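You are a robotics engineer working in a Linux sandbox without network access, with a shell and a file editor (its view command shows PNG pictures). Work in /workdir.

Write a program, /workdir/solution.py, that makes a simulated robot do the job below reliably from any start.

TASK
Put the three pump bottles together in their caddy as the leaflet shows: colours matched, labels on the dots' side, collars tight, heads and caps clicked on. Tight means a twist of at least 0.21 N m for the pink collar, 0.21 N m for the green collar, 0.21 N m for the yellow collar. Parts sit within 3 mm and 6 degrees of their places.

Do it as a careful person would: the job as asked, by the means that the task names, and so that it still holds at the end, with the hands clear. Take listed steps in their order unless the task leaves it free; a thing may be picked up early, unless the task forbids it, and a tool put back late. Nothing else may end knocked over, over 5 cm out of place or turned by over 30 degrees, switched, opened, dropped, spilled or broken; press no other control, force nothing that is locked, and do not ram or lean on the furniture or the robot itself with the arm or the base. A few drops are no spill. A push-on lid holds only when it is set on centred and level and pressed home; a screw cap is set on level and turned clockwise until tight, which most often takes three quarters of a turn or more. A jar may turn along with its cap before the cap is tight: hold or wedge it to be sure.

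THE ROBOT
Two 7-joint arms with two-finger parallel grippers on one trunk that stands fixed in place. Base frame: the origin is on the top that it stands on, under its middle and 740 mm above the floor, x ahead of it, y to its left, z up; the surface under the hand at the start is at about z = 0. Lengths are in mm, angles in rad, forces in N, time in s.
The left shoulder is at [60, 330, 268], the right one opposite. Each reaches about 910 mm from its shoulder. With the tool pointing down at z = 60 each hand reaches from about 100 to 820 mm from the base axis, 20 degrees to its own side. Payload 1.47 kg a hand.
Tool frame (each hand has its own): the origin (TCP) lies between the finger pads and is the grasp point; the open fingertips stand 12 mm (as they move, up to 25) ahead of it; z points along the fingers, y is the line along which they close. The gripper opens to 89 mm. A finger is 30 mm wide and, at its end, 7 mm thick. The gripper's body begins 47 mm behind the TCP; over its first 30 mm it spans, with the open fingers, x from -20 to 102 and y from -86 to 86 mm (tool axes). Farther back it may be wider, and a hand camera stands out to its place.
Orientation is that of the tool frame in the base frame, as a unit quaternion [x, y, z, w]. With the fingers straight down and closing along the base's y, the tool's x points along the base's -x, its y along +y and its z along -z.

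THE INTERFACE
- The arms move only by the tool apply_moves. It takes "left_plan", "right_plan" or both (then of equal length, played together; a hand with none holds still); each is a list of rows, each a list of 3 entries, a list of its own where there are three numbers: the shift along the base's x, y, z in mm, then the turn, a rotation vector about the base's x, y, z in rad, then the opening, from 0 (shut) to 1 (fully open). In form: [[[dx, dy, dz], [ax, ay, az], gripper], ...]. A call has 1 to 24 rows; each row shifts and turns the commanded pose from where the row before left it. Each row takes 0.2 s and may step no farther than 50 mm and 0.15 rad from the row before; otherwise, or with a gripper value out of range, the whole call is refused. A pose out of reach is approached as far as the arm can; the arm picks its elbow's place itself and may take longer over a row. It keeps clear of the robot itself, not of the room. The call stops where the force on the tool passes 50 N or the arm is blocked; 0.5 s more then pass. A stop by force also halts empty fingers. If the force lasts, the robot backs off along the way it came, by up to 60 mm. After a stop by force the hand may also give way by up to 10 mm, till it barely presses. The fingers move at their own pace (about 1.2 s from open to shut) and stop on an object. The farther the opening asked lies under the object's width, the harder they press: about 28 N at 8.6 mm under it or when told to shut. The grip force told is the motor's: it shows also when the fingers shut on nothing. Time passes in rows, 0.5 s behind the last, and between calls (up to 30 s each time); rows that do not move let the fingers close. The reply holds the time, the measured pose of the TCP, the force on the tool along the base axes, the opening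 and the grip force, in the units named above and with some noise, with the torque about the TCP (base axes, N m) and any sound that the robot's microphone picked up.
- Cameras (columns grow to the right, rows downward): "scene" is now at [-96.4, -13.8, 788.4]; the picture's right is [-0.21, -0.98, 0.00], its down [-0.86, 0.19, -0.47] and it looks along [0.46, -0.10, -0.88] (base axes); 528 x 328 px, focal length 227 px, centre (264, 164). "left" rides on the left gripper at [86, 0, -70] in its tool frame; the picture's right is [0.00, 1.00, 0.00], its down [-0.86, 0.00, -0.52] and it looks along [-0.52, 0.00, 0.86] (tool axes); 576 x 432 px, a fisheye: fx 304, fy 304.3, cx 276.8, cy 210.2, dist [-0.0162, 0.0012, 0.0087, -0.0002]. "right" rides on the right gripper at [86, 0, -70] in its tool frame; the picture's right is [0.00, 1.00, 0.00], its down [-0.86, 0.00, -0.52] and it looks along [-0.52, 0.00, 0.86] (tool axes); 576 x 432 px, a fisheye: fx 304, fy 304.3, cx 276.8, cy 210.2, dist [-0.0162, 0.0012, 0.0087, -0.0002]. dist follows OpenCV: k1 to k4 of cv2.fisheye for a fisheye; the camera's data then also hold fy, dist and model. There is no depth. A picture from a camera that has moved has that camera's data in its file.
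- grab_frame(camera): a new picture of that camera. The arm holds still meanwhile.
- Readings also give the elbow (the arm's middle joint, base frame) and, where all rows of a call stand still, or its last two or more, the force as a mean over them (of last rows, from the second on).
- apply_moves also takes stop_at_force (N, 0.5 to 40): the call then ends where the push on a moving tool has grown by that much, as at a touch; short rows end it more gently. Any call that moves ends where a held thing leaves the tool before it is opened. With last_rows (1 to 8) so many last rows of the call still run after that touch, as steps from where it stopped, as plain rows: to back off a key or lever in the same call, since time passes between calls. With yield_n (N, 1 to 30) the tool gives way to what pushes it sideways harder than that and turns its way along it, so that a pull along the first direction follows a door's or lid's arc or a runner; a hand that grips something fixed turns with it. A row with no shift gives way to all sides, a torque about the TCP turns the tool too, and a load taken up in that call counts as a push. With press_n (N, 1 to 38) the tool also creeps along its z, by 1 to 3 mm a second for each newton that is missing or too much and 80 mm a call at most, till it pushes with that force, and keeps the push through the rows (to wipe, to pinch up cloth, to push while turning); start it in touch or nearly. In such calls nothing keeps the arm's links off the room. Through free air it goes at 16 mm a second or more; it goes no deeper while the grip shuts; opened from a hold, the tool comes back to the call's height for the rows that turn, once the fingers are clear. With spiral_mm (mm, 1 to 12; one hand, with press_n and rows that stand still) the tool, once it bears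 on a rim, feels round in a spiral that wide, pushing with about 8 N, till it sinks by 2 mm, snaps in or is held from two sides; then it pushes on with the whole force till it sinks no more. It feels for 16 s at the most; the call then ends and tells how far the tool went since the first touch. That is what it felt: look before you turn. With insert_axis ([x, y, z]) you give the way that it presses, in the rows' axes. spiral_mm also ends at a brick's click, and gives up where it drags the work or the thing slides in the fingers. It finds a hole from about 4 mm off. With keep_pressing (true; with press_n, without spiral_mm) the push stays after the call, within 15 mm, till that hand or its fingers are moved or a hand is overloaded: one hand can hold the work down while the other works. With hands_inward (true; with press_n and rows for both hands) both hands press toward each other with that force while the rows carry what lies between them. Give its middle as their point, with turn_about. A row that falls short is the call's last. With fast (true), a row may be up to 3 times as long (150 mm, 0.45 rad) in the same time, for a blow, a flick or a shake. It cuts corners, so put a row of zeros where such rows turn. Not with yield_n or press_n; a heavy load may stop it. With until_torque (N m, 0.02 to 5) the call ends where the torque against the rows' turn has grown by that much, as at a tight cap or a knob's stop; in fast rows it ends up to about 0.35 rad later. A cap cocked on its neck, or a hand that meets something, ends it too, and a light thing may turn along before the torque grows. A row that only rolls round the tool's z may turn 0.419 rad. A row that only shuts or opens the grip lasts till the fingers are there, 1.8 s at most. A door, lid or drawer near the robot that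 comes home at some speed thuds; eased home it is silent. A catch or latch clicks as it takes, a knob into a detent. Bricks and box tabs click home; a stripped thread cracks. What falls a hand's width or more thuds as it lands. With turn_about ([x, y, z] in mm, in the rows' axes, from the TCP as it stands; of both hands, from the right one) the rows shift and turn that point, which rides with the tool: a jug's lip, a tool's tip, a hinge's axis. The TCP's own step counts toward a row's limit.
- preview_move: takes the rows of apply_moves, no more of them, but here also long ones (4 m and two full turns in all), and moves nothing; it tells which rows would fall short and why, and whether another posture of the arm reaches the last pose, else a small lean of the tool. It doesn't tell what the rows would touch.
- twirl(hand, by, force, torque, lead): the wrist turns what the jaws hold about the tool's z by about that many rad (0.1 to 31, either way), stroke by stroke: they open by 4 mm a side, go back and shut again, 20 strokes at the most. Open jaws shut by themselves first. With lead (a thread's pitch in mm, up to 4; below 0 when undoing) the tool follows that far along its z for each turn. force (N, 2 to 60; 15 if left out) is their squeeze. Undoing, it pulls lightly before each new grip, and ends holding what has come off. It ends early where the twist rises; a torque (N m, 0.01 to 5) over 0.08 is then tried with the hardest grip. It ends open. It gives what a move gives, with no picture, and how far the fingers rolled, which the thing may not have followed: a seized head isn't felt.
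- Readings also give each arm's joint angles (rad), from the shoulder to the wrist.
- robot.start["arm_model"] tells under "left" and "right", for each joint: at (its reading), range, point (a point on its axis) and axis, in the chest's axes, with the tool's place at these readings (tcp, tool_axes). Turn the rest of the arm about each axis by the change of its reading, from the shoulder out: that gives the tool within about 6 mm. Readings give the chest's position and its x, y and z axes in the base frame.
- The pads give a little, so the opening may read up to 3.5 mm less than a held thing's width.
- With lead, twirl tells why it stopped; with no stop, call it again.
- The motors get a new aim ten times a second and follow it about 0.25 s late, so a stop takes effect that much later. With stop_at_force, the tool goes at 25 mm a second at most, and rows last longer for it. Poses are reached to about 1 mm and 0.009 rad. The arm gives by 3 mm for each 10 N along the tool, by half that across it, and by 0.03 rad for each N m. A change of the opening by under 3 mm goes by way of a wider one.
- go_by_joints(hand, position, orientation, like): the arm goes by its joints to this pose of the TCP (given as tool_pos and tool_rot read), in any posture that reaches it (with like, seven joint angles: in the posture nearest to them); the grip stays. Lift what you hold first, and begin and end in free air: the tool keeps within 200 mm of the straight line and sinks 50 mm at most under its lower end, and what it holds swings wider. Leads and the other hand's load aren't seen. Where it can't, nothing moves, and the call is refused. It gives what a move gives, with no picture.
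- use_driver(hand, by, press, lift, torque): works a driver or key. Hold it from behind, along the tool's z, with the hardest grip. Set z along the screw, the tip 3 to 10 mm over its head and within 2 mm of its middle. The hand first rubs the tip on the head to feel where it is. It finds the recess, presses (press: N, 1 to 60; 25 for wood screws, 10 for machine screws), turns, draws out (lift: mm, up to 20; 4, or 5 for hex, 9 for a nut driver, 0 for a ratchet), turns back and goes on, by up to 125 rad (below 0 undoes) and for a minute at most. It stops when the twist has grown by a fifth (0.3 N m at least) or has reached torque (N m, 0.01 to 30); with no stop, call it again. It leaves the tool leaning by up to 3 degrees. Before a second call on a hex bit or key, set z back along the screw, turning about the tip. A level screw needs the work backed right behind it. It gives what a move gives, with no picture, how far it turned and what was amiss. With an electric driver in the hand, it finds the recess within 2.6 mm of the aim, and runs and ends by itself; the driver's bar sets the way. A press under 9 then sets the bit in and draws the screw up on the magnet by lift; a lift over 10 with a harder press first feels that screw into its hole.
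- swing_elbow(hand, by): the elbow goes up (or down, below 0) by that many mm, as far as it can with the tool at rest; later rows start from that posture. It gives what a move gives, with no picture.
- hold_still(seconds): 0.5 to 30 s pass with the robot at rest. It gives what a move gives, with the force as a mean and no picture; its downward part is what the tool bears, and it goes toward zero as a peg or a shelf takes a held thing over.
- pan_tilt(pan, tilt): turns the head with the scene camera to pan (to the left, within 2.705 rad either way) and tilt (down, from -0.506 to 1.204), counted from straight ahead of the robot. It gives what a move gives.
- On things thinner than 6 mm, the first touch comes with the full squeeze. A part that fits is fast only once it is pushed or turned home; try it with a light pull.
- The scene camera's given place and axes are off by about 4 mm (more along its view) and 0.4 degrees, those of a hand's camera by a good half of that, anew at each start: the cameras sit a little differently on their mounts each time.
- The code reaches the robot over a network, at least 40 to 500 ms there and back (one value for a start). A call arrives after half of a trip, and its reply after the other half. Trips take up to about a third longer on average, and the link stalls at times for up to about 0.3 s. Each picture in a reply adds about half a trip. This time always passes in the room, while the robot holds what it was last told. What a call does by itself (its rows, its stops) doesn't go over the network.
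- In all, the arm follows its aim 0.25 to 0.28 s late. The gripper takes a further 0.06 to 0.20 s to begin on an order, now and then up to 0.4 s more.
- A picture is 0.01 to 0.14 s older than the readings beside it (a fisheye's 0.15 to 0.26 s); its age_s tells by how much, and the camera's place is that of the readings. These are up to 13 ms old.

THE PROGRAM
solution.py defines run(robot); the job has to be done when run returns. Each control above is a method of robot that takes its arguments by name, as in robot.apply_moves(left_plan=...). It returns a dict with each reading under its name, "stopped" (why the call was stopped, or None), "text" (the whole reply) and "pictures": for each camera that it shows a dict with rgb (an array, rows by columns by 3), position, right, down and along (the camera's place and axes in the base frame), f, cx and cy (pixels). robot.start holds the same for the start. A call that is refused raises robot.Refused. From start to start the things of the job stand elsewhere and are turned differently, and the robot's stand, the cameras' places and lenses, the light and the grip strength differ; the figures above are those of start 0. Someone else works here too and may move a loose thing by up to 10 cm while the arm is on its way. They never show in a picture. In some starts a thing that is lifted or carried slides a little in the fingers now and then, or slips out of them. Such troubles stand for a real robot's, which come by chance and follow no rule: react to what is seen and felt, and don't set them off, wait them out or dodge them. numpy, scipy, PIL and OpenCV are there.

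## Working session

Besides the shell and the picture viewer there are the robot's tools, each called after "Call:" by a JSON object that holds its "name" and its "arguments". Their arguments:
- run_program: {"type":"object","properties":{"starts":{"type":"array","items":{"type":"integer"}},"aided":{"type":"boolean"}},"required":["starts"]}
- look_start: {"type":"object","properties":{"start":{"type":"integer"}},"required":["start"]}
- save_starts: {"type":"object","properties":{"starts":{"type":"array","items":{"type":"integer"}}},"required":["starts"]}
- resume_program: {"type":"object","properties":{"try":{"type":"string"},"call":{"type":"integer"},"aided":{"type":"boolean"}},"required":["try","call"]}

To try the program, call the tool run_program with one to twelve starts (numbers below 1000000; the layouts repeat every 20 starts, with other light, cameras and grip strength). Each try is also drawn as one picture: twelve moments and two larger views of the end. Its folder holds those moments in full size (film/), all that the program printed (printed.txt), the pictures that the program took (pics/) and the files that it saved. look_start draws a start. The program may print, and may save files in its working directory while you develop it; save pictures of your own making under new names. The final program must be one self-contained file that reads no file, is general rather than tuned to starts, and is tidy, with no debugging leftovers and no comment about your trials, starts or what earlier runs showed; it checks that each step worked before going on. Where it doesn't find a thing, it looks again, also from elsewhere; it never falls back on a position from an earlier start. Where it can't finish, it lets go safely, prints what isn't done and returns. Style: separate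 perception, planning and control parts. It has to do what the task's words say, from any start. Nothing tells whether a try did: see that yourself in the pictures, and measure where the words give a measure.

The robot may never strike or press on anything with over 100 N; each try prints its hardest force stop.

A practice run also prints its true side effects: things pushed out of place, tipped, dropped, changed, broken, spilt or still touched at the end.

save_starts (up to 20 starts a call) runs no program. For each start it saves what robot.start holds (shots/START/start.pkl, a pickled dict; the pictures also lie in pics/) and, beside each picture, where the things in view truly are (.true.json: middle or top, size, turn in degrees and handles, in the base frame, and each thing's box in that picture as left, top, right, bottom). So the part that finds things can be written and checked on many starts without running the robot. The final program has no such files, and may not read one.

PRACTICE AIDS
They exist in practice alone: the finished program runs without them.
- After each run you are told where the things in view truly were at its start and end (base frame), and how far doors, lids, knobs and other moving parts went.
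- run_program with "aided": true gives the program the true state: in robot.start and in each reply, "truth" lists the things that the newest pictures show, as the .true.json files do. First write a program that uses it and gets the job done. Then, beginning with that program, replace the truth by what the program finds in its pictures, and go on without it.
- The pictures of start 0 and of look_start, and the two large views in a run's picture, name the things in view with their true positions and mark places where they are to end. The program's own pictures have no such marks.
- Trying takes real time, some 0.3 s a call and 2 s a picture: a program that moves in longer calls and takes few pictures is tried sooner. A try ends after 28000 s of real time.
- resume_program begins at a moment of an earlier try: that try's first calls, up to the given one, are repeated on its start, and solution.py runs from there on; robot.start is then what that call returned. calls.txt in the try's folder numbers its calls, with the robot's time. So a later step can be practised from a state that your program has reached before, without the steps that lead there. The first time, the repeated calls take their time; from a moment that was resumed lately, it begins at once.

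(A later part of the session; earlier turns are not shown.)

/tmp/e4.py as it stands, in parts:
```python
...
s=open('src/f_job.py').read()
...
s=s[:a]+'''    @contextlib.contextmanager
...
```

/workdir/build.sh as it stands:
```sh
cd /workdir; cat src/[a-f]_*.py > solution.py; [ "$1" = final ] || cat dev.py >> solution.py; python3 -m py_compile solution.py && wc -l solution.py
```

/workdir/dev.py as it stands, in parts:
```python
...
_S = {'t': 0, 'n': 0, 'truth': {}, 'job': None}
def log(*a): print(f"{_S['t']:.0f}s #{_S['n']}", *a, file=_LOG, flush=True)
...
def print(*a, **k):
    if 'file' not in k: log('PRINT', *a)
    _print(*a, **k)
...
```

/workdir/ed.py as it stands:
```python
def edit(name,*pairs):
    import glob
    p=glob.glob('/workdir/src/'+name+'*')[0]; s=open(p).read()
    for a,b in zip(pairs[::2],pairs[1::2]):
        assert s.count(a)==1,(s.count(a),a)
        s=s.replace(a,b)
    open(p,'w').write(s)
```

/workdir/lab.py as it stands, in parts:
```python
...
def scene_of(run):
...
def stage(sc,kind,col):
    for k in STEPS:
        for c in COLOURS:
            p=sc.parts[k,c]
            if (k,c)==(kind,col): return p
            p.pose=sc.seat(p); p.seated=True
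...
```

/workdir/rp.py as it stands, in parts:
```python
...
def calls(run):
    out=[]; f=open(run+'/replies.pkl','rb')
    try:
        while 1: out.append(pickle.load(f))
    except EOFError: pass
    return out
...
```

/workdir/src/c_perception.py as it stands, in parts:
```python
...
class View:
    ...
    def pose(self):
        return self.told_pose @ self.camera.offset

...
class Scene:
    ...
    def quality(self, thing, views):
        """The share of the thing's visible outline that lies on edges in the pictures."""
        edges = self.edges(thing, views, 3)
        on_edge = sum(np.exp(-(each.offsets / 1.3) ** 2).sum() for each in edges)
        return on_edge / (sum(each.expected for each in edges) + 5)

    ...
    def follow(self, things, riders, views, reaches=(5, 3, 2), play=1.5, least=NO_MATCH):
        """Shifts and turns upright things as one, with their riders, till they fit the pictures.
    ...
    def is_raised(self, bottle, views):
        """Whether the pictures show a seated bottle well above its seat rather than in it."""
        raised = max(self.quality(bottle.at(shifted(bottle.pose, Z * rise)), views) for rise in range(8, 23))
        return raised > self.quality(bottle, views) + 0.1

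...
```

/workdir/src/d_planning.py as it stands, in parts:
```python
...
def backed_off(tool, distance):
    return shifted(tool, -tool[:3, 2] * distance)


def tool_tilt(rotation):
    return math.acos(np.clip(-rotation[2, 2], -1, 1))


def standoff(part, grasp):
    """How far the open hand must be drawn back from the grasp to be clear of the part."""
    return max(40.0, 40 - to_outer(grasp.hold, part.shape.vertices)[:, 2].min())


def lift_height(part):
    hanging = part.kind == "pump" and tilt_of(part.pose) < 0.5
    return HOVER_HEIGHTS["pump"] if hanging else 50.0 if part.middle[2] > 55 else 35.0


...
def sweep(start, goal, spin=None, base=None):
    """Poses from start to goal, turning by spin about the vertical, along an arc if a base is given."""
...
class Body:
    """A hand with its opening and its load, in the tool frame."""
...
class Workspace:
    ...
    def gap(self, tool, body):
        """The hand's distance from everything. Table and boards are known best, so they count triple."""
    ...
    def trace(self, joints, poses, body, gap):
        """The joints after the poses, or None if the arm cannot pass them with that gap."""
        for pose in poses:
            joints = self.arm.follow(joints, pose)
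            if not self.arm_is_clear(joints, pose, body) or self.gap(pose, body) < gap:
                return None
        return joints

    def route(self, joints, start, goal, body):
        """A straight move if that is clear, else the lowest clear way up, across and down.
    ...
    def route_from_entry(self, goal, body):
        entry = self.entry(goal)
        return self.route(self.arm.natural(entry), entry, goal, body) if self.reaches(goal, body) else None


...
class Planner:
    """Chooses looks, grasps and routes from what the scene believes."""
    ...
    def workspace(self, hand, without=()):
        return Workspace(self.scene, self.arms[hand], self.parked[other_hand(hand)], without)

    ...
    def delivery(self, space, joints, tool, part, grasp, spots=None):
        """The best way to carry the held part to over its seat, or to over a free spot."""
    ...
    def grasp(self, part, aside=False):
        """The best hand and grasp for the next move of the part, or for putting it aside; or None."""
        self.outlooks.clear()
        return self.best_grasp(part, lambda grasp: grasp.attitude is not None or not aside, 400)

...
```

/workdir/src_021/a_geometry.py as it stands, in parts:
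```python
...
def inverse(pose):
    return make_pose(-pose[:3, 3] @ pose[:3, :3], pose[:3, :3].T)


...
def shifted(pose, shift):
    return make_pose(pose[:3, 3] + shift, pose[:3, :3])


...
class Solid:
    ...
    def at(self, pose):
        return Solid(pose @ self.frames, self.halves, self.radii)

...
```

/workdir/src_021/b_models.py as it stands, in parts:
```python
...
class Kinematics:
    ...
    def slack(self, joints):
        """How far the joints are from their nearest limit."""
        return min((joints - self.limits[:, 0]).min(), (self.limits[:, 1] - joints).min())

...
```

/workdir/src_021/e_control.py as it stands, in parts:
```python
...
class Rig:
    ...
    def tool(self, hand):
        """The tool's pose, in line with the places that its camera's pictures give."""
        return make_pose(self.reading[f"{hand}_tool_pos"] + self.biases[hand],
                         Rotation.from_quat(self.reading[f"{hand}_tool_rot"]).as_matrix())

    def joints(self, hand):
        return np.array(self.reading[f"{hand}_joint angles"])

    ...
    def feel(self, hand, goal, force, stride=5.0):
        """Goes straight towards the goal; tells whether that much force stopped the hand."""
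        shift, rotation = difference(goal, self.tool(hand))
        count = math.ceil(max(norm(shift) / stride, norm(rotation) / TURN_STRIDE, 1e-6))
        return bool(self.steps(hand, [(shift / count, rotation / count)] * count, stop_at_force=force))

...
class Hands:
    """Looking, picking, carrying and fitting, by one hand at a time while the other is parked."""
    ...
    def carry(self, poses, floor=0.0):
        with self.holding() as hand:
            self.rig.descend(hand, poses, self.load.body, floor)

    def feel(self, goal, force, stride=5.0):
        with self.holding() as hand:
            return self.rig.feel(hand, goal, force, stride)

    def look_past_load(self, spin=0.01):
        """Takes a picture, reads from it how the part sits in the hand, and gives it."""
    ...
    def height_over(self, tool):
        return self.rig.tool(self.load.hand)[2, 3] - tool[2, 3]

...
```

```bash
cd /workdir; python3 - <<'E'
import glob,re
for run in sorted(glob.glob('runs/02[01]_*')):
    out=[];cur=None
    for l in open(run+'/log.txt'):
        m=re.search(r' grasp (\w+) (\w+) ',l)
        if m: cur=m[2]; out.append('|') if cur=='cap' else 0
        m=re.search(r'feel (\S+) (\w+) h(\S+) off \[.*\] ?(snap)?',l)
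        if m and cur=='cap': out.append(f"{m[1][:-2]}{m[2][0]}{m[3]}{'*' if m[4] else ''}")
    print(run[-3:],*out)
E
```

```text
120 | | 6f0.7 15f-0.6* | 6f-0.1 15f-1.6* | 6f-0.3 15f-1.6*
121 | | | 6f0.2 15f-0.1 15f-1.0* | 6f0.5 15f-0.5* | | | | | | | | | | | | | | | 6f0.3 15f-0.1 15f-0.8*
122 | 6t1.0 15f-0.3* | 6t0.9 15f0.5 15f-0.4* | | | | | | | | 6f0.6 15f-0.4*
123 | 6f0.8 15f-0.5* | | 6t3.1 15f-0.6 15f-1.7* | 6f-0.3 15f-0.7*
124 | | | 6t4.3 6t1.7 15f0.0* | 6f0.7 15f-0.6* | 6f0.4 15f-0.8*
125 | | | 6f0.1 15f-0.4 15f-1.3* | 6f0.6 15f-0.4* | | | 6f-0.1 15f-0.6 15f-1.4*
126 | 6f0.7 15f-0.5* | 6f0.5 15f-0.4* | | 6f0.3 15f-1.1*
127 | | | 6f0.9 15f-0.8* | 6f0.1 15f-1.2* | 6f0.2 15f-0.1 15f-1.5*
132 | | | 6t1.5 15f0.1* | 6t0.7 15f0.2 15f-0.7* | 6t3.2 15f0.1 15f-0.8*
135 | | | | | 6f-0.0 15f-1.4* | 6f0.9 15f-0.2* | 6f0.6 15f-0.9*
137 | 6t4.6 6t3.4 15f0.2 15f-0.8* | 6f0.3 15f-0.7* | 6f0.5 15f-0.6*
139 | | | 6t0.6 15f0.2 15f-0.7* | 6f0.6 15f-0.8* | 6f0.4 15f-0.7*
128 | | | 6t1.4 15f-0.0* | 6f1.0 15f0.2* | | 6t1.3 15f0.0*
129 | | | 6f1.1 15f-0.3* | 6t1.5 15f0.4* | 6f1.4 15f0.1*
130 | 6t1.7 15f0.4* | 6t5.5 6f1.5 15f0.3* | 6t4.7 6f0.9 15f-0.3*
131 | | | | | 6f1.3 15f0.1* | 6f0.7 15f-0.5* | 6t4.5 6t1.3 15f-0.3*
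133 | | | 6t4.6 6t5.1 6t26.7 6t1.5 15f0.6* | | | 6f1.1 15f0.1* | 6f1.5 15f0.2*
134 | | | 6t4.5 6t6.3 6f1.0 15f-0.1* | 6t4.2* 6f0.5* | 6t1.9 15f0.7*
136 | | | 6t1.7 15f0.2* | 6t5.2 6t1.9 15f0.6* | 6t1.2 15f0.7 15f0.1*
138 | | 6t5.7 6t4.9 6t5.4 6t6.2 6t4.8* 4t-9.3* | 3t-9.5 | 3t-9.7 | 3t-8.4 | 6t1.3 15f-0.0* | 6t5.3 6t5.7 6t1.5 15f0.2*
140 | | 6t1.3 15f-0.1* | 6t4.4 6t1.0 15f-0.3* | 6t1.5 15f0.3*
141 | | | 6f1.4 15f0.2* | 6t4.6 6t4.6 6t27.8 6f1.2 15f0.1* | | | | 6t1.8 15f0.6*
142 | 6t1.3 15f0.1* | 6t1.7 15f0.2* | | | 6t0.1*
146 | 6f2.0 15f0.7* | 6t1.5 15f1.1 15f0.2* | | 6f1.5 15f0.3*
```

```bash
cd /workdir; cat > bias.py <<'E'
import glob,re,sys,numpy as np
np.set_printoptions(precision=2,suppress=True,linewidth=200)
def vec(s): return np.array(list(map(float,s.split())))
for batch in sys.argv[1:]:
  R={}
  for run in sorted(glob.glob(f'runs/{batch}_*')):
    Y={}
    for l in open(run+'/calls.log'):
        m=re.search(r' y(-?\d+\.\d+) t(\S+)',l)
        if m: Y[int(l.split()[0])]=(float(m[1]),float(m[2]))
    cur=None; eh=eb=None; first=False
    for l in open(run+'/log.txt'):
        m=re.search(r' grasp (\w+) (\w+) ',l)
        if m: cur=m[2]; first=True; eb=None
        m=re.search(r'fit_hold .*err\[(.*?)\]',l)
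        if m: eh=vec(m[1])
        m=re.search(r'follow \w+ (bottle|pump) 1 True.*err\[(.*?)\]',l)
        if m: eb=vec(m[2])
        m=re.search(r'#(\d+) +feel (\S+) (\w+) h(\S+) off \[(.*)\]',l)
        if m and first and eb is not None and cur in('cap','collar','head'):
            first=False; y,t=Y[int(m[1])]; c,s=np.cos(y),np.sin(y); M=np.array([[c,s],[-s,c]])
            h=float(m[4]); blocked=m[3]=='touch' and h>{'cap':2.6,'collar':12.4,'head':9.5}[cur]
            R.setdefault(cur,[]).append([*(M@(eb-eh)[:2]),*(M@eh[:2]),*(M@eb[:2]),*(M@vec(m[5])),eh[2],h,blocked])
  for k,A in R.items():
    A=np.array(A); print(batch,k,len(A),'blocked',int(A[:,-1].sum()),'rel',A[:,:2].mean(0),A[:,:2].std(0),'hold',A[:,2:4].mean(0),'base',A[:,4:6].mean(0),'off',A[:,6:8].mean(0),A[:,6:8].std(0),'z',A[:,8].mean().round(2))
    if k=='cap': print(A[A[:,-1]>0][:,[0,1,6,7,8,9]])
E
python3 bias.py 020 021
```

```text
020 collar 36 blocked 5 rel [-0.61  0.04] [0.47 0.58] hold [0.87 0.04] base [0.26 0.08] off [ 0.24 -0.01] [0.58 0.49] z -0.46
020 head 36 blocked 0 rel [-0.77 -0.02] [0.7  0.43] hold [ 0.6  -0.21] base [-0.17 -0.22] off [ 0.07 -0.06] [0.55 0.54] z -0.75
020 cap 36 blocked 4 rel [-0.34  0.01] [0.69 0.53] hold [ 0.36 -0.1 ] base [ 0.02 -0.09] off [0.29 0.04] [0.54 0.45] z -0.89
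[[-0.97  0.87  0.36 -0.05 -1.2   3.1 ]
 [ 0.35  1.05  1.   -0.22 -0.4   4.3 ]
 [-1.29 -0.39 -0.62 -0.37 -1.2   3.2 ]
 [ 0.09  0.6  -0.81  0.69 -0.9   4.6 ]]
021 collar 36 blocked 8 rel [-0.67  0.04] [0.6  0.39] hold [0.71 0.23] base [0.04 0.27] off [0.14 0.05] [0.55 0.49] z -0.52
021 head 36 blocked 0 rel [-0.58 -0.04] [0.56 0.33] hold [0.49 0.11] base [-0.09  0.08] off [ 0.13 -0.17] [0.57 0.36] z -0.68
021 cap 36 blocked 11 rel [-0.23 -0.03] [0.5  0.52] hold [0.55 0.01] base [ 0.32 -0.02] off [0.29 0.08] [0.59 0.4 ] z 0.07
[[-1.11 -0.59 -0.7   0.21  0.1   5.5 ]
 [ 0.21 -0.08  2.03 -0.2   0.    4.7 ]
 [ 0.21  0.07  0.08  0.49 -0.2   4.5 ]
 [-0.07 -0.9  -0.3   0.09  0.    4.6 ]
 [-0.53 -0.61  0.31  0.55 -0.1   4.5 ]
 [-0.48 -0.7   0.87  0.26  0.7   4.2 ]
 [-0.73 -0.53  0.61 -0.66 -0.2   5.2 ]
 [-0.08 -0.21 -0.72  0.14 -0.    5.7 ]
 [-0.81 -0.04  0.43 -0.74 -0.5   5.3 ]
 [-0.2   0.2   0.61  0.29 -0.3   4.4 ]
 [-0.11  0.92  0.68 -0.72  0.3   4.6 ]]
```

```bash
cd /workdir; python3 - <<'E'
import glob,re
H={}
for run in sorted(glob.glob('runs/02[01]_*')):
    C={int(l.split()[0]):l for l in open(run+'/calls.log')}
    for l in open(run+'/log.txt'):
        m=re.search(r' grasp (\w+) (\w+) ',l)
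        if m: cur=m[2]
        m=re.search(r'#(\d+) +feel (\S+) touch h(\S+) off \[.*\] ?(snap)?',l)
        if m:
            c=C[int(m[1])]; rows=re.search(r' (\d+)x\[',c)[1]; r=re.search(r'stopped in row (\d+)',c); F=re.search(r'F \[(.*?)\]',c)[1].split(',')[2]
            H.setdefault(cur,[]).append((float(m[3]),f"{m[3]}{'*' if m[4] else ''}({int(r[1])-int(rows) if r else '?'},{float(F):.0f})"))
for k,v in H.items(): print(k,*[x[1] for x in sorted(v)])
E
grep -m3 -h "stopped in row" runs/021_start138/calls.txt | cut -c1-600
```

```text
pump -0.3(0,-0) -0.3(0,0) -0.3(0,0) -0.3(0,0) -0.1(0,-0) -0.1(0,-1) -0.1(0,0) -0.1(0,0) -0.1(0,0) -0.1(0,1) -0.1(0,1) -0.1(0,1) -0.0(0,-0) 0.0(0,1) 0.0(0,1) 0.1(0,0) 0.1(0,0) 0.1(0,0) 0.1(0,0) 0.1(0,1) 0.1(0,1) 0.1(0,1) 0.1(0,1) 0.2(0,-0) 0.2(0,0) 0.2(0,1) 0.2(0,1) 0.2(0,1) 0.2(0,1) 0.3(0,0) 0.3(0,0) 0.3(0,0) 0.3(0,1) 0.3(0,1) 0.3(0,1) 0.3(0,1) 0.3(0,1) 0.4(0,-0) 0.4(0,-0) 0.4(0,0) 0.4(0,1) 0.4(0,1) 0.5(0,0) 0.5(0,0) 0.5(0,1) 0.5(0,1) 0.5(0,1) 0.5(0,1) 0.6(0,1) 0.6(0,2) 0.8(0,-0) 0.8(0,-0) 0.8(0,1) 0.9(0,0) 0.9(0,1) 0.9(0,1) 1.1(0,0) 1.1(0,1) 1.1(0,1) 1.6(0,1) 2.3(0,0) 2.9(0,-1)
collar 8.9(0,0) 9.0(0,-1) 9.0(0,0) 9.0(0,1) 9.0(0,1) 9.0(0,2) 9.1(0,-0) 9.1(0,-0) 9.1(0,0) 9.1(0,0) 9.1(0,0) 9.1(0,0) 9.1(0,0) 9.1(0,1) 9.2(0,-0) 9.2(0,0) 9.2(0,1) 9.3(0,1) 9.3(0,1) 9.4(0,-1) 9.4(0,0) 9.4(0,1) 9.4(0,1) 9.5(0,0) 9.5(0,0) 9.5(0,1) 9.9(0,1) 10.8(0,-1) 11.0(0,-1) 11.3(-2,-1) 11.4(-2,0) 11.6(0,-0) 11.8(-2,0) 12.0(-1,-0) 12.1(0,0) 12.6(-2,0) 12.7(-2,-1) 12.8(-3,-0) 13.0(-1,-0) 13.0(-3,0) 13.1(-2,0) 13.1(-4,-0) 13.2(-3,1) 13.3(-1,-1) 13.3(-2,-0) 13.4(-1,0) 14.3(-3,0) 14.4(-4,0) 14.5(-2,0)
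head -129.2(-1,0) 4.1(0,0) 5.4(0,0) 5.4(0,0) 5.4(0,1) 5.6(0,1) 5.7(0,0) 5.7(0,1) 5.8(0,-1) 5.8(0,0) 5.9(0,0) 5.9(0,1) 6.1(0,-0) 6.1(0,0) 6.1(0,1) 6.2(0,1) 6.2(0,1) 6.3(0,0) 6.3(0,1) 6.4(0,0) 6.4(0,0) 6.4(0,1) 6.4(0,1) 6.5(0,1) 6.5(0,1) 6.6(0,0) 6.6(0,0) 6.8(0,1)
bottle -1.7(-2,1) -1.6(-1,1) -1.6(-3,0) -1.4(-2,0) -0.2(0,1) -0.0(0,1) 0.1(0,0) 0.2(0,0) 0.2(0,1) 0.3(0,0) 0.3(0,1) 0.3(0,1) 0.3(0,1) 0.4(0,0) 0.4(0,0) 0.5(0,-0) 0.5(0,0) 0.5(0,0) 0.5(0,1) 0.5(0,1) 0.6(0,-0) 0.6(0,0) 0.6(0,0) 0.6(0,0) 0.6(0,1) 0.6(0,1) 0.6(0,1) 0.7(0,-0) 0.7(0,0) 0.7(0,0) 0.7(0,0) 0.7(0,1) 0.7(0,1) 0.7(0,1) 0.8(0,-0) 0.8(0,1) 0.8(0,1) 0.8(0,1) 0.8(0,2) 0.9(0,0) 0.9(0,0) 1.0(0,-0) 1.0(0,0) 1.0(0,0) 1.0(0,1) 1.0(0,1) 1.1(0,0) 1.1(0,1) 1.2(0,-0) 1.2(0,0) 1.2(0,0) 1.3(0,2) 1.7(0,1) 26.4(-10,1) 27.7(-10,-0) 28.3(-10,-1) 28.5(-10,-0) 28.8(-10,2) 28.9(-10,-1) 29.0(-10,-1) 29.1(-11,-1) 29.3(-11,0) 29.4(-10,0) 29.5(-11,-0) 29.5(-11,1) 29.9(-11,-0) 30.4(-11,1)
cap -9.7(-3,1) -9.5(-2,-1) -9.3*(-16,1) -8.4(-3,-0) 0.1*(0,-1) 0.6(0,2) 0.7(0,0) 0.9(0,1) 1.0(0,1) 1.0(0,2) 1.2(0,2) 1.3(0,1) 1.3(0,1) 1.3(0,1) 1.3(0,1) 1.3(0,2) 1.4(0,1) 1.5(0,-1) 1.5(0,0) 1.5(0,0) 1.5(0,1) 1.5(0,1) 1.5(0,1) 1.7(0,0) 1.7(0,1) 1.7(0,1) 1.7(0,2) 1.8(0,0) 1.9(0,2) 1.9(0,2) 3.1(0,-2) 3.2(0,-1) 3.4(0,1) 4.2*(0,-0) 4.3(0,-0) 4.4(-1,0) 4.5(0,-0) 4.5(0,0) 4.6(0,-0) 4.6(0,-0) 4.6(0,1) 4.6(0,1) 4.7(0,0) 4.8*(0,0) 4.9(0,-0) 5.1(0,-0) 5.2(0,-0) 5.3(0,-0) 5.4(0,0) 5.5(0,0) 5.7(0,1) 5.7(0,1) 6.2(-1,0) 6.3(0,-1) 26.7(-9,-0) 27.8(-9,1)
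```

```bash
cd /workdir; cat > solution.py <<'E'
import numpy as np
np.set_printoptions(precision=1,suppress=True,linewidth=200)
def run(robot):
    r=robot.start
    def go(p,n=3,**k):
        nonlocal r
        d=np.array(p)-r['right_tool_pos']
        r=robot.apply_moves(right_plan=[[d.tolist(),[0,0,0],0]]+[[[0,0,0],[0,0,0],0]]*n,**k); return r
    def rel(d,n=3,**k):
        nonlocal r
        r=robot.apply_moves(right_plan=[[list(d),[0,0,0],0]]+[[[0,0,0],[0,0,0],0]]*n,**k); return r
    def T(n): return next((np.array(t['centre']) for t in r.get('truth') or [] if t['name']==n),None)
    def show(tag): print(tag,np.array(r['right_tool_pos'])-[165,-161,155.4],np.array(r['right_wrist_force']),T('pink travel cap'),T('pink bottle'),r.get('heard') or '')
    for dx,dy in [(0,1.3),(0,0),(0,-1),(1,0),(-1,0),(2,0),(-2,0),(0,2),(0,-2)]:
        go([165+dx,-161+dy,155.4+9]); go([165+dx,-161+dy,155.4+9]); show(f'-- {dx} {dy}')
        for i in range(4):
            rel([0,0,-2 if i<2 else -1.5]); show('   ')
            if abs(r['right_wrist_force'][2])>8: break
        rel([0,0,7])
E
```

```text
(no output)
```

Call:
{"name": "resume_program", "arguments": {"try": "021_start138", "call": 610, "aided": true}}

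```text
start 138: the program ran to its end; ended at 1214 s after 63 calls; force stops 0; side effects: hw cover pink is still touched; picture: runs/022_start138/film.png
truly, at the start (base frame, mm): bottle caddy middle [171.0, -87.0, 20.0], turned 86.0 degrees; pink bottle middle [600.0, 230.0, 53.0], turned 80.0 degrees; pink pump middle [463.0, -460.0, 83.0], turned -90.0 degrees; green bottle middle [294.0, -41.0, 53.0], turned 172.0 degrees; green pump middle [463.0, -320.0, 83.0], turned -90.0 degrees; yellow bottle middle [201.0, 196.0, 53.0], turned -36.0 degrees; yellow pump middle [463.0, -390.0, 83.0], turned -90.0 degrees; pink collar middle [346.0, -421.0, 17.0], turned -22.0 degrees; pink pump head middle [333.0, -103.0, 8.0], turned -163.0 degrees; pink travel cap middle [494.0, 356.0, 32.0], turned 112.0 degrees; green collar middle [275.0, -545.0, 9.0], turned -84.0 degrees; green pump head middle [417.0, -585.0, 8.0], turned -25.0 degrees; green travel cap middle [278.0, 261.0, 40.0], turned 144.0 degrees; yellow collar middle [417.0, -176.0, 9.0], turned -52.0 degrees; yellow pump head middle [397.0, -364.0, 16.0], turned 47.0 degrees; yellow travel cap middle [425.0, 187.0, 40.0], turned -21.0 degrees
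truly, at the end (base frame, mm): bottle caddy middle [171.0, -87.0, 20.0], turned 85.0 degrees; pink bottle middle [165.0, -163.0, 63.0], turned 85.0 degrees; pink pump middle [165.0, -163.0, 83.0], turned -85.0 degrees; green bottle middle [171.0, -87.0, 63.0], turned 85.0 degrees; yellow bottle middle [178.0, -13.0, 63.0], turned 86.0 degrees; yellow pump middle [178.0, -13.0, 82.0], turned -66.0 degrees; pink collar middle [164.0, -164.0, 113.0], turned -39.0 degrees; pink pump head middle [168.0, -165.0, 146.0], turned 84.0 degrees; pink travel cap middle [165.0, -166.0, 134.0], turned 72.0 degrees; green collar middle [171.0, -87.0, 112.0], turned -96.0 degrees; green pump head middle [174.0, -87.0, 144.0], turned 87.0 degrees; green travel cap middle [278.0, 261.0, 40.0], turned 144.0 degrees; yellow collar middle [178.0, -13.0, 112.0], turned -84.0 degrees; yellow pump head middle [181.0, -13.0, 144.0], turned 85.0 degrees; yellow travel cap middle [425.0, 187.0, 40.0], turned -21.0 degrees; pump board middle [375.0, -390.0, 58.0], turned -90.0 degrees
[0.2 0.1 5.3] [-1.2 -0.6  3.6] [ 165. -162.  131.] [ 164. -162.   63.] 
    [ 0.  -0.1  2.1] [ 0.1 -0.3 -0.9] [ 165. -162.  128.] [ 165. -163.   63.] 
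-- 1 0 [ 0.8 -0.5  9.3] [ 0.5 -0.4 -0.4] [ 166. -163.  135.] [ 165. -163.   63.] 
    [1.1 0.1 6.4] [-0.2  0.3 -0.1] [ 166. -162.  132.] [ 165. -163.   63.] 
    [0.9 0.3 5.9] [-1.5 -0.2  3. ] [ 166. -162.  131.] [ 165. -162.   63.] 
    [0.7 0.7 5.5] [-2.3 -1.6  6. ] [ 166. -161.  131.] [ 165. -162.   63.] 
    [0.8 0.  5.1] [-4.2  0.2  8.6] [ 166. -162.  131.] [ 165. -162.   63.] 
-- -1 0 [-1.   0.5  8.9] [ 0.1  1.  -0.4] [ 164. -162.  135.] [ 164. -162.   63.] 
    [-1.   0.5  6.9] [-1.   0.5 -0.4] [ 164. -162.  132.] [ 164. -162.   63.] 
    [-1.1  0.5  4.9] [0.4 0.6 0. ] [ 164. -162.  130.] [ 164. -162.   63.] 
    [-0.9  0.6  3.5] [ 0.7  0.2 -1.1] [ 164. -162.  129.] [ 164. -162.   63.] 
    [-0.9  0.6  2.3] [-0.3 -0.1  0.8] [ 164. -162.  128.] [ 164. -162.   63.] 
-- 2 0 [2.1 0.4 8.5] [-0.2  0.   0.2] [ 167. -162.  134.] [ 165. -162.   63.] 
    [2.4 0.5 7.4] [-0.5 -0.1  1.2] [ 167. -162.  133.] [ 165. -162.   63.] 
    [2.2 0.9 6.7] [-1.4 -0.4  3. ] [ 167. -161.  132.] [ 165. -162.   63.] 
    [2.5 1.3 6.3] [-4.6 -0.1  7.4] [ 167. -161.  132.] [ 165. -162.   63.] 
    [2.1 1.1 6. ] [-5.5  0.4  8.1] [ 167. -161.  131.] [ 165. -162.   63.] 
-- -2 0 [-1.9  0.   8.3] [-0.5  0.1  0.5] [ 163. -162.  134.] [ 164. -162.   63.] 
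    [-2.5  0.   6.9] [ 0.7 -0.5 -0.1] [ 163. -162.  132.] [ 164. -162.   63.] 
    [-2.5  0.4  5.1] [ 1.3 -0.5  1.8] [ 163. -162.  131.] [ 163. -162.   63.] 
    [-1.8  0.4  3.1] [ 0.8 -0.1 -0.7] [ 163. -162.  129.] [ 163. -162.   63.] 
    [-2.2  0.3  1.9] [-0.2  0.7  0.2] [ 163. -162.  128.] [ 163. -162.   63.] 
-- 0 2 [0.8 2.1 8.3] [-0.1 -0.7 -0.3] [ 166. -160.  134.] [ 164. -162.   63.] 
    [-0.6  0.9  7.5] [-0.2 -0.1  0.2] [ 165. -161.  133.] [ 164. -162.   63.] 
    [-0.2  2.1  5.8] [0.2 0.7 0.8] [ 165. -160.  131.] [ 164. -162.   63.] 
    [0.  2.2 5.5] [-0.8 -1.4  4.1] [ 165. -160.  131.] [ 164. -162.   63.] 
    [0.3 2.2 5.1] [-2.8 -1.2  7.1] [ 165. -160.  131.] [ 164. -162.   63.] 
-- 0 -2 [ 0.2 -2.6  8.6] [ 0.3 -0.3 -0.1] [ 165. -165.  134.] [ 164. -162.   63.] 
    [ 0.1 -2.4  7.2] [-0.8  0.2  1.8] [ 165. -164.  133.] [ 164. -162.   63.] 
    [-0.1 -2.   6. ] [-1.   1.8  3.8] [ 165. -164.  131.] [ 165. -163.   63.] 
    [-0.4 -1.7  5.5] [-1.   2.4  3.4] [ 165. -164.  131.] [ 165. -163.   63.] 
    [ 0.1 -2.   2.2] [-1.6  1.4  2.7] [ 165. -164.  128.] [ 165. -163.   63.]
```

```bash
cd /workdir; python3 - <<'E'
from ed import edit
edit('e_','''            if self.height_over(tool) < mating.inside:
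                yield aim
''','''            if self.rig.snapped or self.height_over(tool) < mating.inside:
                yield aim
''',
'''                self.feel(shifted(tool, Z * -force / 3), float(force), 1.0)
        return self.rig.snapped
''','''                self.feel(shifted(tool, Z * -force / 3), float(force), 1.0)
        if self.rig.snapped and self.height_over(tool) > 2:
            self.feel(tool, 5.0, 1.0)
        return self.rig.snapped
''',
'''        self.carry([shifted(tool, Z * max(self.height_over(tool), 20))])
        if not self.scene.is_raised(self.scene.parts["bottle", part.colour], [self.look_past_load()]):
''','''        lift = max(self.height_over(tool), 20)
        self.carry([shifted(tool, Z * lift)])
        if not self.scene.is_raised(self.scene.parts["bottle", part.colour], [self.look_past_load()], lift):
''')
edit('c_','''    def is_raised(self, bottle, views):
        """Whether the pictures show a seated bottle well above its seat rather than in it."""
        raised = max(self.quality(bottle.at(shifted(bottle.pose, Z * rise)), views) for rise in range(8, 23))
''','''    def is_raised(self, bottle, views, lift):
        """Whether the pictures show a seated bottle well above its seat, by up to the lift, rather than in it."""
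        rises = np.arange(6, lift + 3)
        raised = max(self.quality(bottle.at(shifted(bottle.pose, Z * rise)), views) for rise in rises)
''')
E
sed -i 's/lambda s, r, b, v: f.{r} {_err(b)}./lambda s, r, b, *a: f"{r} {_err(b)}"/' dev.py; grep -n "is_raised" dev.py; sh build.sh
for f in runs/021_*/log.txt runs/020_*/log.txt; do grep -B3 -A4 "no clear way to carry" $f | cut -c1-150 | sed "s/^/${f:14:3} /"; done | head -70
```

```text
73:_after(Scene, 'is_raised', lambda s, r, b, *a: f"{r} {_err(b)}")
2719 solution.py
130 1140s #521 update pink head q0.79 lead0.84 since0 err[ 0.6  1.1 -0.5] tilt 0+0 yaw-3 
130 1140s #521 grasp pink head right tilt37>38 open31 (16s cpu)
130 1172s #529 pick w17.0 err[-0.2  1.4  0.5] tilt 0+0 yaw-3 
130 1172s #529 SETBACK there is no clear way to carry it
130 1174s #532 fit_hold v97 d[-0.3  0.1 -0.1] [ 0.1 -0.4 -0.1] err[0.2 2.1 0.6] tilt 0+0 yaw-3 
130 1189s #543 update pink head q0.80 lead0.00 since98 err[ 2.  -4.8 -0.5] tilt 0+0 yaw-163 
130 1197s #549 update pink head q0.81 lead0.78 since98 err[ 0.2  0.4 -0.4] tilt 0+0 yaw-1 
130 1197s #549 grasp pink head right tilt38>38 open31 (25s cpu)
130 1235s #557 pick w16.8 err[-0.4  1.  -0.3] tilt 0+0 yaw-1 
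130 1235s #557 SETBACK there is no clear way to carry it
130 1238s #560 fit_hold v103 d[-0.4  0.1 -0.2] [ 0.1 -0.5 -0.1] err[ 0.3  1.4 -0.1] tilt 0+1 yaw-1 
130 1251s #571 update pink head q0.82 lead0.13 since104 err[ 0.8 -3.2  3.2] tilt 0+89 yaw+168 
130 1259s #577 update pink head q0.76 lead0.71 since104 err[ 0.8  0.3 -0.5] tilt 0+0 yaw-1 
130 1259s #577 grasp pink head right tilt38>38 open31 (6s cpu)
140 1255s #573 update green head q0.81 lead1.49 since103 err[-0.  -1.5 -0.4] tilt 0+6 yaw+0 
140 1255s #573 grasp green head left tilt1>8 open31 
140 1281s #585 pick w16.7 err[-0.4 -0.3 -0.3] tilt 0+0 yaw-0 
140 1281s #585 SETBACK there is no clear way to carry it
140 1285s #588 fit_hold v106 d[-0.2 -0.1  0.2] [-0.  -0.3 -0.2] err[ 0.5 -1.2 -0.3] tilt 0+0 yaw-0 
140 1299s #599 update green head q0.80 lead1.49 since107 err[ 0.  -1.3 -0.5] tilt 0+0 yaw-0 
140 1299s #599 grasp green head right tilt0>seat open31 
140 1329s #614 fit_hold v110 d[-0.3 -0.1  0.3] [ 0.   0.2 -0.4] err[ 0.5 -0.7 -0.5] tilt 0+0 yaw-0 
142 286s #142 update green bottle q0.79 lead0.99 since0 err[-0.7 -0.6  0. ] tilt 0+0 yaw-0 
142 286s #142 grasp green bottle left tilt22>seat open60 (4s cpu)
142 308s #150 pick w45.9 err[-0.9 -1.2 -0.4] tilt 0+0 yaw+0 
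142 308s #150 SETBACK there is no clear way to carry it
142 311s #153 fit_hold v34 d[ 0.   0.1 -0.1] [-0.  -0.7  0.1] err[-0.5 -1.2  0.3] tilt 0+1 yaw+0 
142 317s #156   feel 3.0 touch h-1.7 off [ 0.3 -0.5] 
142 328s #164 update green bottle q0.82 lead0.85 since35 err[-0.6 -1.4  0. ] tilt 0+0 yaw+1 
142 328s #164 grasp green bottle left tilt22>seat open60 (7s cpu)
142 349s #172 pick w46.0 err[-0.6 -0.6  0.1] tilt 0+0 yaw+0 
142 349s #172 SETBACK there is no clear way to carry it
142 352s #175 fit_hold v38 d[ 0.1  0.  -0. ] [ 0.  -0.3 -0.2] err[-0.4 -1.2 -0. ] tilt 0+0 yaw+1 
142 358s #178   feel 3.0 touch h-1.6 off [-0.1  0.4] 
142 367s #186 update green bottle q0.82 lead0.85 since39 err[-0.9 -1.1  0. ] tilt 0+0 yaw+0 
142 367s #186 grasp green bottle left tilt15>15 open60 (5s cpu)
122 231s #143 still_there yellow cap False err[-0.5  5.4 -4.8] tilt 90+1 
122 231s #143 grasp green bottle left tilt15>seat open60 
122 247s #151 pick w46.1 err[-0.4 -0.1  0.3] tilt 0+0 yaw-0 
122 247s #151 SETBACK there is no clear way to carry it
122 249s #154 fit_hold v34 d[-0.4  0.3 -0.2] [-0.1  0.1 -0. ] err[-1.4 -0.1  0.8] tilt 0+0 yaw-0 
122 253s #157   feel 3.0 touch h-1.4 off [-0.2  1.3] 
122 260s #165 update green bottle q0.82 lead0.91 since35 err[-1.8  0.5  0. ] tilt 0+0 yaw-0 
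122 260s #165 grasp green bottle left tilt30>seat open60 (4s cpu)
126 1280s #554 grasp pink head left tilt0>seat open31 
126 1308s #570 fit_hold v106 d[0.  0.2 0.4] [-0.  -0.2 -6.6] err[-1.2 -0.4  0.2] tilt 0+0 yaw+4 
126 1308s #570 pick w16.9 err[-1.2 -0.4  0.2] tilt 0+0 yaw+4 
126 1308s #570 SETBACK there is no clear way to carry it
126 1310s #573 fit_hold v107 d[-0.3  0.   0.3] [ 0.1 -0.2 -0. ] err[-0.2 -0.5 -0.9] tilt 0+0 yaw+5 
126 1316s #576   feel 3.0 touch h-129.2 off [0.7 0.3] 
126 1339s #589 update pink head q0.75 lead1.42 since108 err[-0.7  0.1 -0.5] tilt 0+0 yaw+3 
126 1339s #589 still_there green head False err[-0.7 -0.8  0.1] tilt 90+3 
```

```bash
cd /workdir; cat >> dev.py <<'E'
import json
_deliver = Hands.deliver
def _dl(s):
    load = s.load
    state = dict(hand=load.hand, key=[load.part.kind, load.part.colour], joints=s.rig.joints(load.hand).tolist(), tool=s.rig.tool(load.hand).tolist(), hold=load.grasp.hold.tolist(), width=load.grasp.width,
                 opening=load.grasp.opening, attitude=None if load.grasp.attitude is None else load.grasp.attitude.tolist(), table=s.scene.table.tolist(), planned=_S.get('planned'),
                 things={t.name: (t.pose.tolist(), t.seated) for t in s.scene.things()}, boards=[b.pose.tolist() for b in s.scene.boards])
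    try: return _deliver(s)
    except Setback as e:
        if 'no clear way' in str(e): open(f'deliver_{_S["n"]}.txt', 'w').write(json.dumps(state))
        raise
Hands.deliver = _dl
_pg = Planner.grasp
def _pg2(s, p, *a, **k):
    r = _pg(s, p, *a, **k)
    if r: _S['planned'] = [p.pose.tolist(), r[1].hold.tolist(), r[1].width]
    return r
Planner.grasp = _pg2
E
cat > u15.py <<'E'
from lab import *
# reproduce plan, then perturb as in execution to see which checks are marginal
for s,kind,col,call in [('142','bottle','green',142),('130','head','pink',521)]:
    run='runs/021_start'+s; sc=scene_of(run); p=stage(sc,kind,col); pl=Planner(sc,KIN)
    h,g=pl.grasp(p); sp=pl.workspace(h,[p]); tool=p.pose@inverse(g.hold); hover=backed_off(tool,standoff(p,g)); lifted=shifted(tool,Z*lift_height(p)); body=Body(g.opening)
    r=sp.route_from_entry(hover,body); q=sp.trace(r.joints,sweep(hover,tool)+sweep(tool,lifted),body,1); d=pl.delivery(sp,q,lifted,p,g)
    print(s,h,np.degrees(tool_tilt(tool)),'q',q,'end',d.route.joints,'gaps',sp.gap(lifted,Body(g.width,p,g.hold)),sp.gap(d.goal@inverse(g.hold),Body(g.width+10)),'slack',sp.arm.slack(q),sp.arm.slack(d.route.joints))
    qq=q; m=[]
    for T in d.route.poses: qq=sp.arm.follow(qq,T); m.append((sp.arm.slack(qq),abs(qq[5]),3.19-qq[3],sp.gap(T,Body(g.width,p,g.hold))))
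    print(np.min(m,0),len(m))
    print([l[:230] for l in open(run+'/calls.log') if call<int(l.split()[0])<call+9 and ('go_by' in l or 'FORCE' in l)])
E
python3 u15.py
```

```text
142 left 22.472075648567802 q [-0.05 -0.68  0.01  2.93  0.13  1.27  0.25] end [ 0.84 -0.25  0.18  2.66 -0.51  0.51 -1.89] gaps 25.0 7.018406049311256 slack 0.33044677486020824 0.5996528254072513
[ 0.38  0.51  0.31 25.  ] 39
[]
130 right 37.51141035455748 q [-1.54 -0.34 -0.03  2.94 -0.02  1.2   0.  ] end [-1.4  -1.09  1.33  2.9   1.56  1.72  0.53] gaps 10.738146545069583 7.769423771649674 slack 0.3207950224755143 0.3586452083027689
[0.35 1.36 0.28 2.13] 37
[]
```

```bash
cd /workdir; cat mc.py; for f in runs/0{17,18,19,20,21}_*/log.txt; do grep -B3 -A7 "slipped out" $f | grep -v "TRUTH\|still_there\|did not arrive" | cut -c1-130 | sed "s/^/${f:5:3}${f:13:4} /"; done | head -60
```

```text
# Monte-Carlo: a part lies or stands at a random place, at the stage at which it is needed
from t7 import *
def random_case(seed):
    rng=np.random.default_rng(seed); s=rng.choice([100,101,102,103,104,105,106,107,110,111,112,113,117,119]); k=rng.choice(STEPS); c=rng.choice(COLOURS)
    sc,pl,p=upto(s,k,c); mode=rng.choice(['up','lie','lie','down'] if k in('collar','head','cap') else ['lie'] if k=='pump' else ['up','lie'])
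    others=Solid.union([t.solid for t in sc.things([p])]+[Solid.of(K.blocks(K.zero)).only([0,-1]) for K in KIN.values()]); boards=Solid.union(b.solid for b in sc.boards)
    while True:
        xy=np.array([rng.uniform(50,sc.table[1,0]-120),rng.uniform(sc.table[0,1]+150,sc.table[1,1]-150),0])
        if rng.random()<.5: xy=sc.caddy.pose[:3,3]+[*rng.normal(0,110,2),0]
        R=turn(Z*rng.uniform(0,TAU))@turn(X*{'up':0,'lie':math.pi/2,'down':math.pi}[mode])@turn(Z*(rng.uniform(-1.8,1.8)+math.pi if k=='head' and mode=='lie' else rng.integers(4)*TAU/4))
        if k=='pump': R=turn(Z*rng.uniform(0,TAU))@turn(X*(math.pi/2-0.09))
        V=p.shape.vertices@R.T; T=make_pose(xy-R@p.shape.middle*[1,1,0]-Z*V[:,2].min(),R); C=to_outer(T,p.shape.cloud)
        d=boards.distance(C*[1,1,0]+Z*4)
        if d.min()<0:
            if d.max()>0: continue
            T=shifted(T,Z*8); C=C+Z*8
        gap=others.distance(C).min()
        if gap>0.5 and 40<xy[0]<sc.table[1,0]-100: break
    p.pose=T; return s,sc,pl,p,mode,gap
if __name__=='__main__':
  for seed in (range(int(sys.argv[1]),int(sys.argv[2])) if sys.argv[1].isdigit() else [int(x) for x in open(sys.argv[1]).read().split()][int(sys.argv[2])::2]):
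    s,sc,pl,p,mode,gap=random_case(seed); out=[]; t=time.time(); m=p.middle
    near=min(sc.things([p]),key=lambda t:t.solid.distance(p.cloud).min()).name
    ok=simulate(sc,pl,p,out)
    print(seed,s,'OK' if ok else 'FAIL',p.kind,mode,m.round(),'gap %.0f'%gap,near,'r%.0f'%min(norm((m-K.base)[:2]) for K in KIN.values()),'%.0fs'%(time.time()-t),len(out),'' if ok else out,flush=True)
019t116 1203s #647   feel 15.600000000000001 free h-6.4 off [-0.2 -0. ] 
019t116 1204s #648   feel 20.4 free h-7.5 off [1.2 0.9] 
019t116 1205s #649 SETBACK it does not go on
019t116 1214s #652 SETBACK it slipped out of the fingers
019t116 1222s #655 HEARD thud
019t116 1223s #656 HEARD thud
019t116 1225s #660 update pink head q0.64 lead0.03 since107 err[-4.9  2.2  8.4] tilt 90-65 
021t129 514s #284 update pink pump q0.68 lead1.40 since0 err[ 0.2  0.4 -0.5] tilt 0+0 
021t129 514s #284 grasp pink pump right tilt0>seat open27 
021t129 538s #295 SETBACK it slipped out of the fingers
021t129 547s #301 update pink pump q0.59 lead1.40 since62 err[ 0.4  0.8 -0.5] tilt 0+0 
021t129 547s #301 grasp pink pump right tilt0>seat open27 
021t129 564s #310 pick w12.8 err[ 0.5  0.8 -0.4] tilt 0+0 
021t129 570s #314 fit_hold v65 d[0.2 0.1 0.1] [-0.2 -0.  -0. ] err[ 0.6  0.3 -0.5] tilt 0+0 
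021t129 573s #317 fit_hold v66 d[0.4 0.1 0. ] [-0.2 -0.3  0. ] err[-0.   0.4 -0.3] tilt 0+1 
021t129 573s #317   follow caddy 4 True q [0.39, 0.81, 0.7, 0.69] d[0.4 0.9] err[ 0.2  1.8 -0.2] tilt 0+0 yaw+0
021t136 336s #173 pick w46.4 err[-0.6  0.8  0.5] tilt 0+0 yaw+0 
021t136 340s #174 HEARD thud
021t136 343s #176 SETBACK it slipped out of the fingers
021t136 362s #187 update yellow bottle q0.82 lead0.00 since41 err[-1.1  0.4 -0.1] tilt 90-0 
021t136 369s #193 update yellow bottle q0.78 lead0.00 since41 err[-0.9  0.3  0.1] tilt 90-0 
021t136 379s #199 update yellow bottle q0.77 lead0.00 since41 err[-1.   0.1  0.2] tilt 90-0 
021t136 388s #205 update yellow bottle q0.76 lead0.81 since41 err[-1.   0.1  0.2] tilt 90-0 
021t136 388s #205 grasp yellow bottle right tilt8>8 open60 
021t136 409s #215 pick w45.8 err[-1.   0.5  0.2] tilt 90-0 grep: runs/017_*/log.txt: No such file or directory
grep: runs/018_*/log.txt: No such file or directory
```

```bash
cd /workdir; sh build.sh; rm -rf src_023; cp -r src src_023
```

```text
2737 solution.py
```

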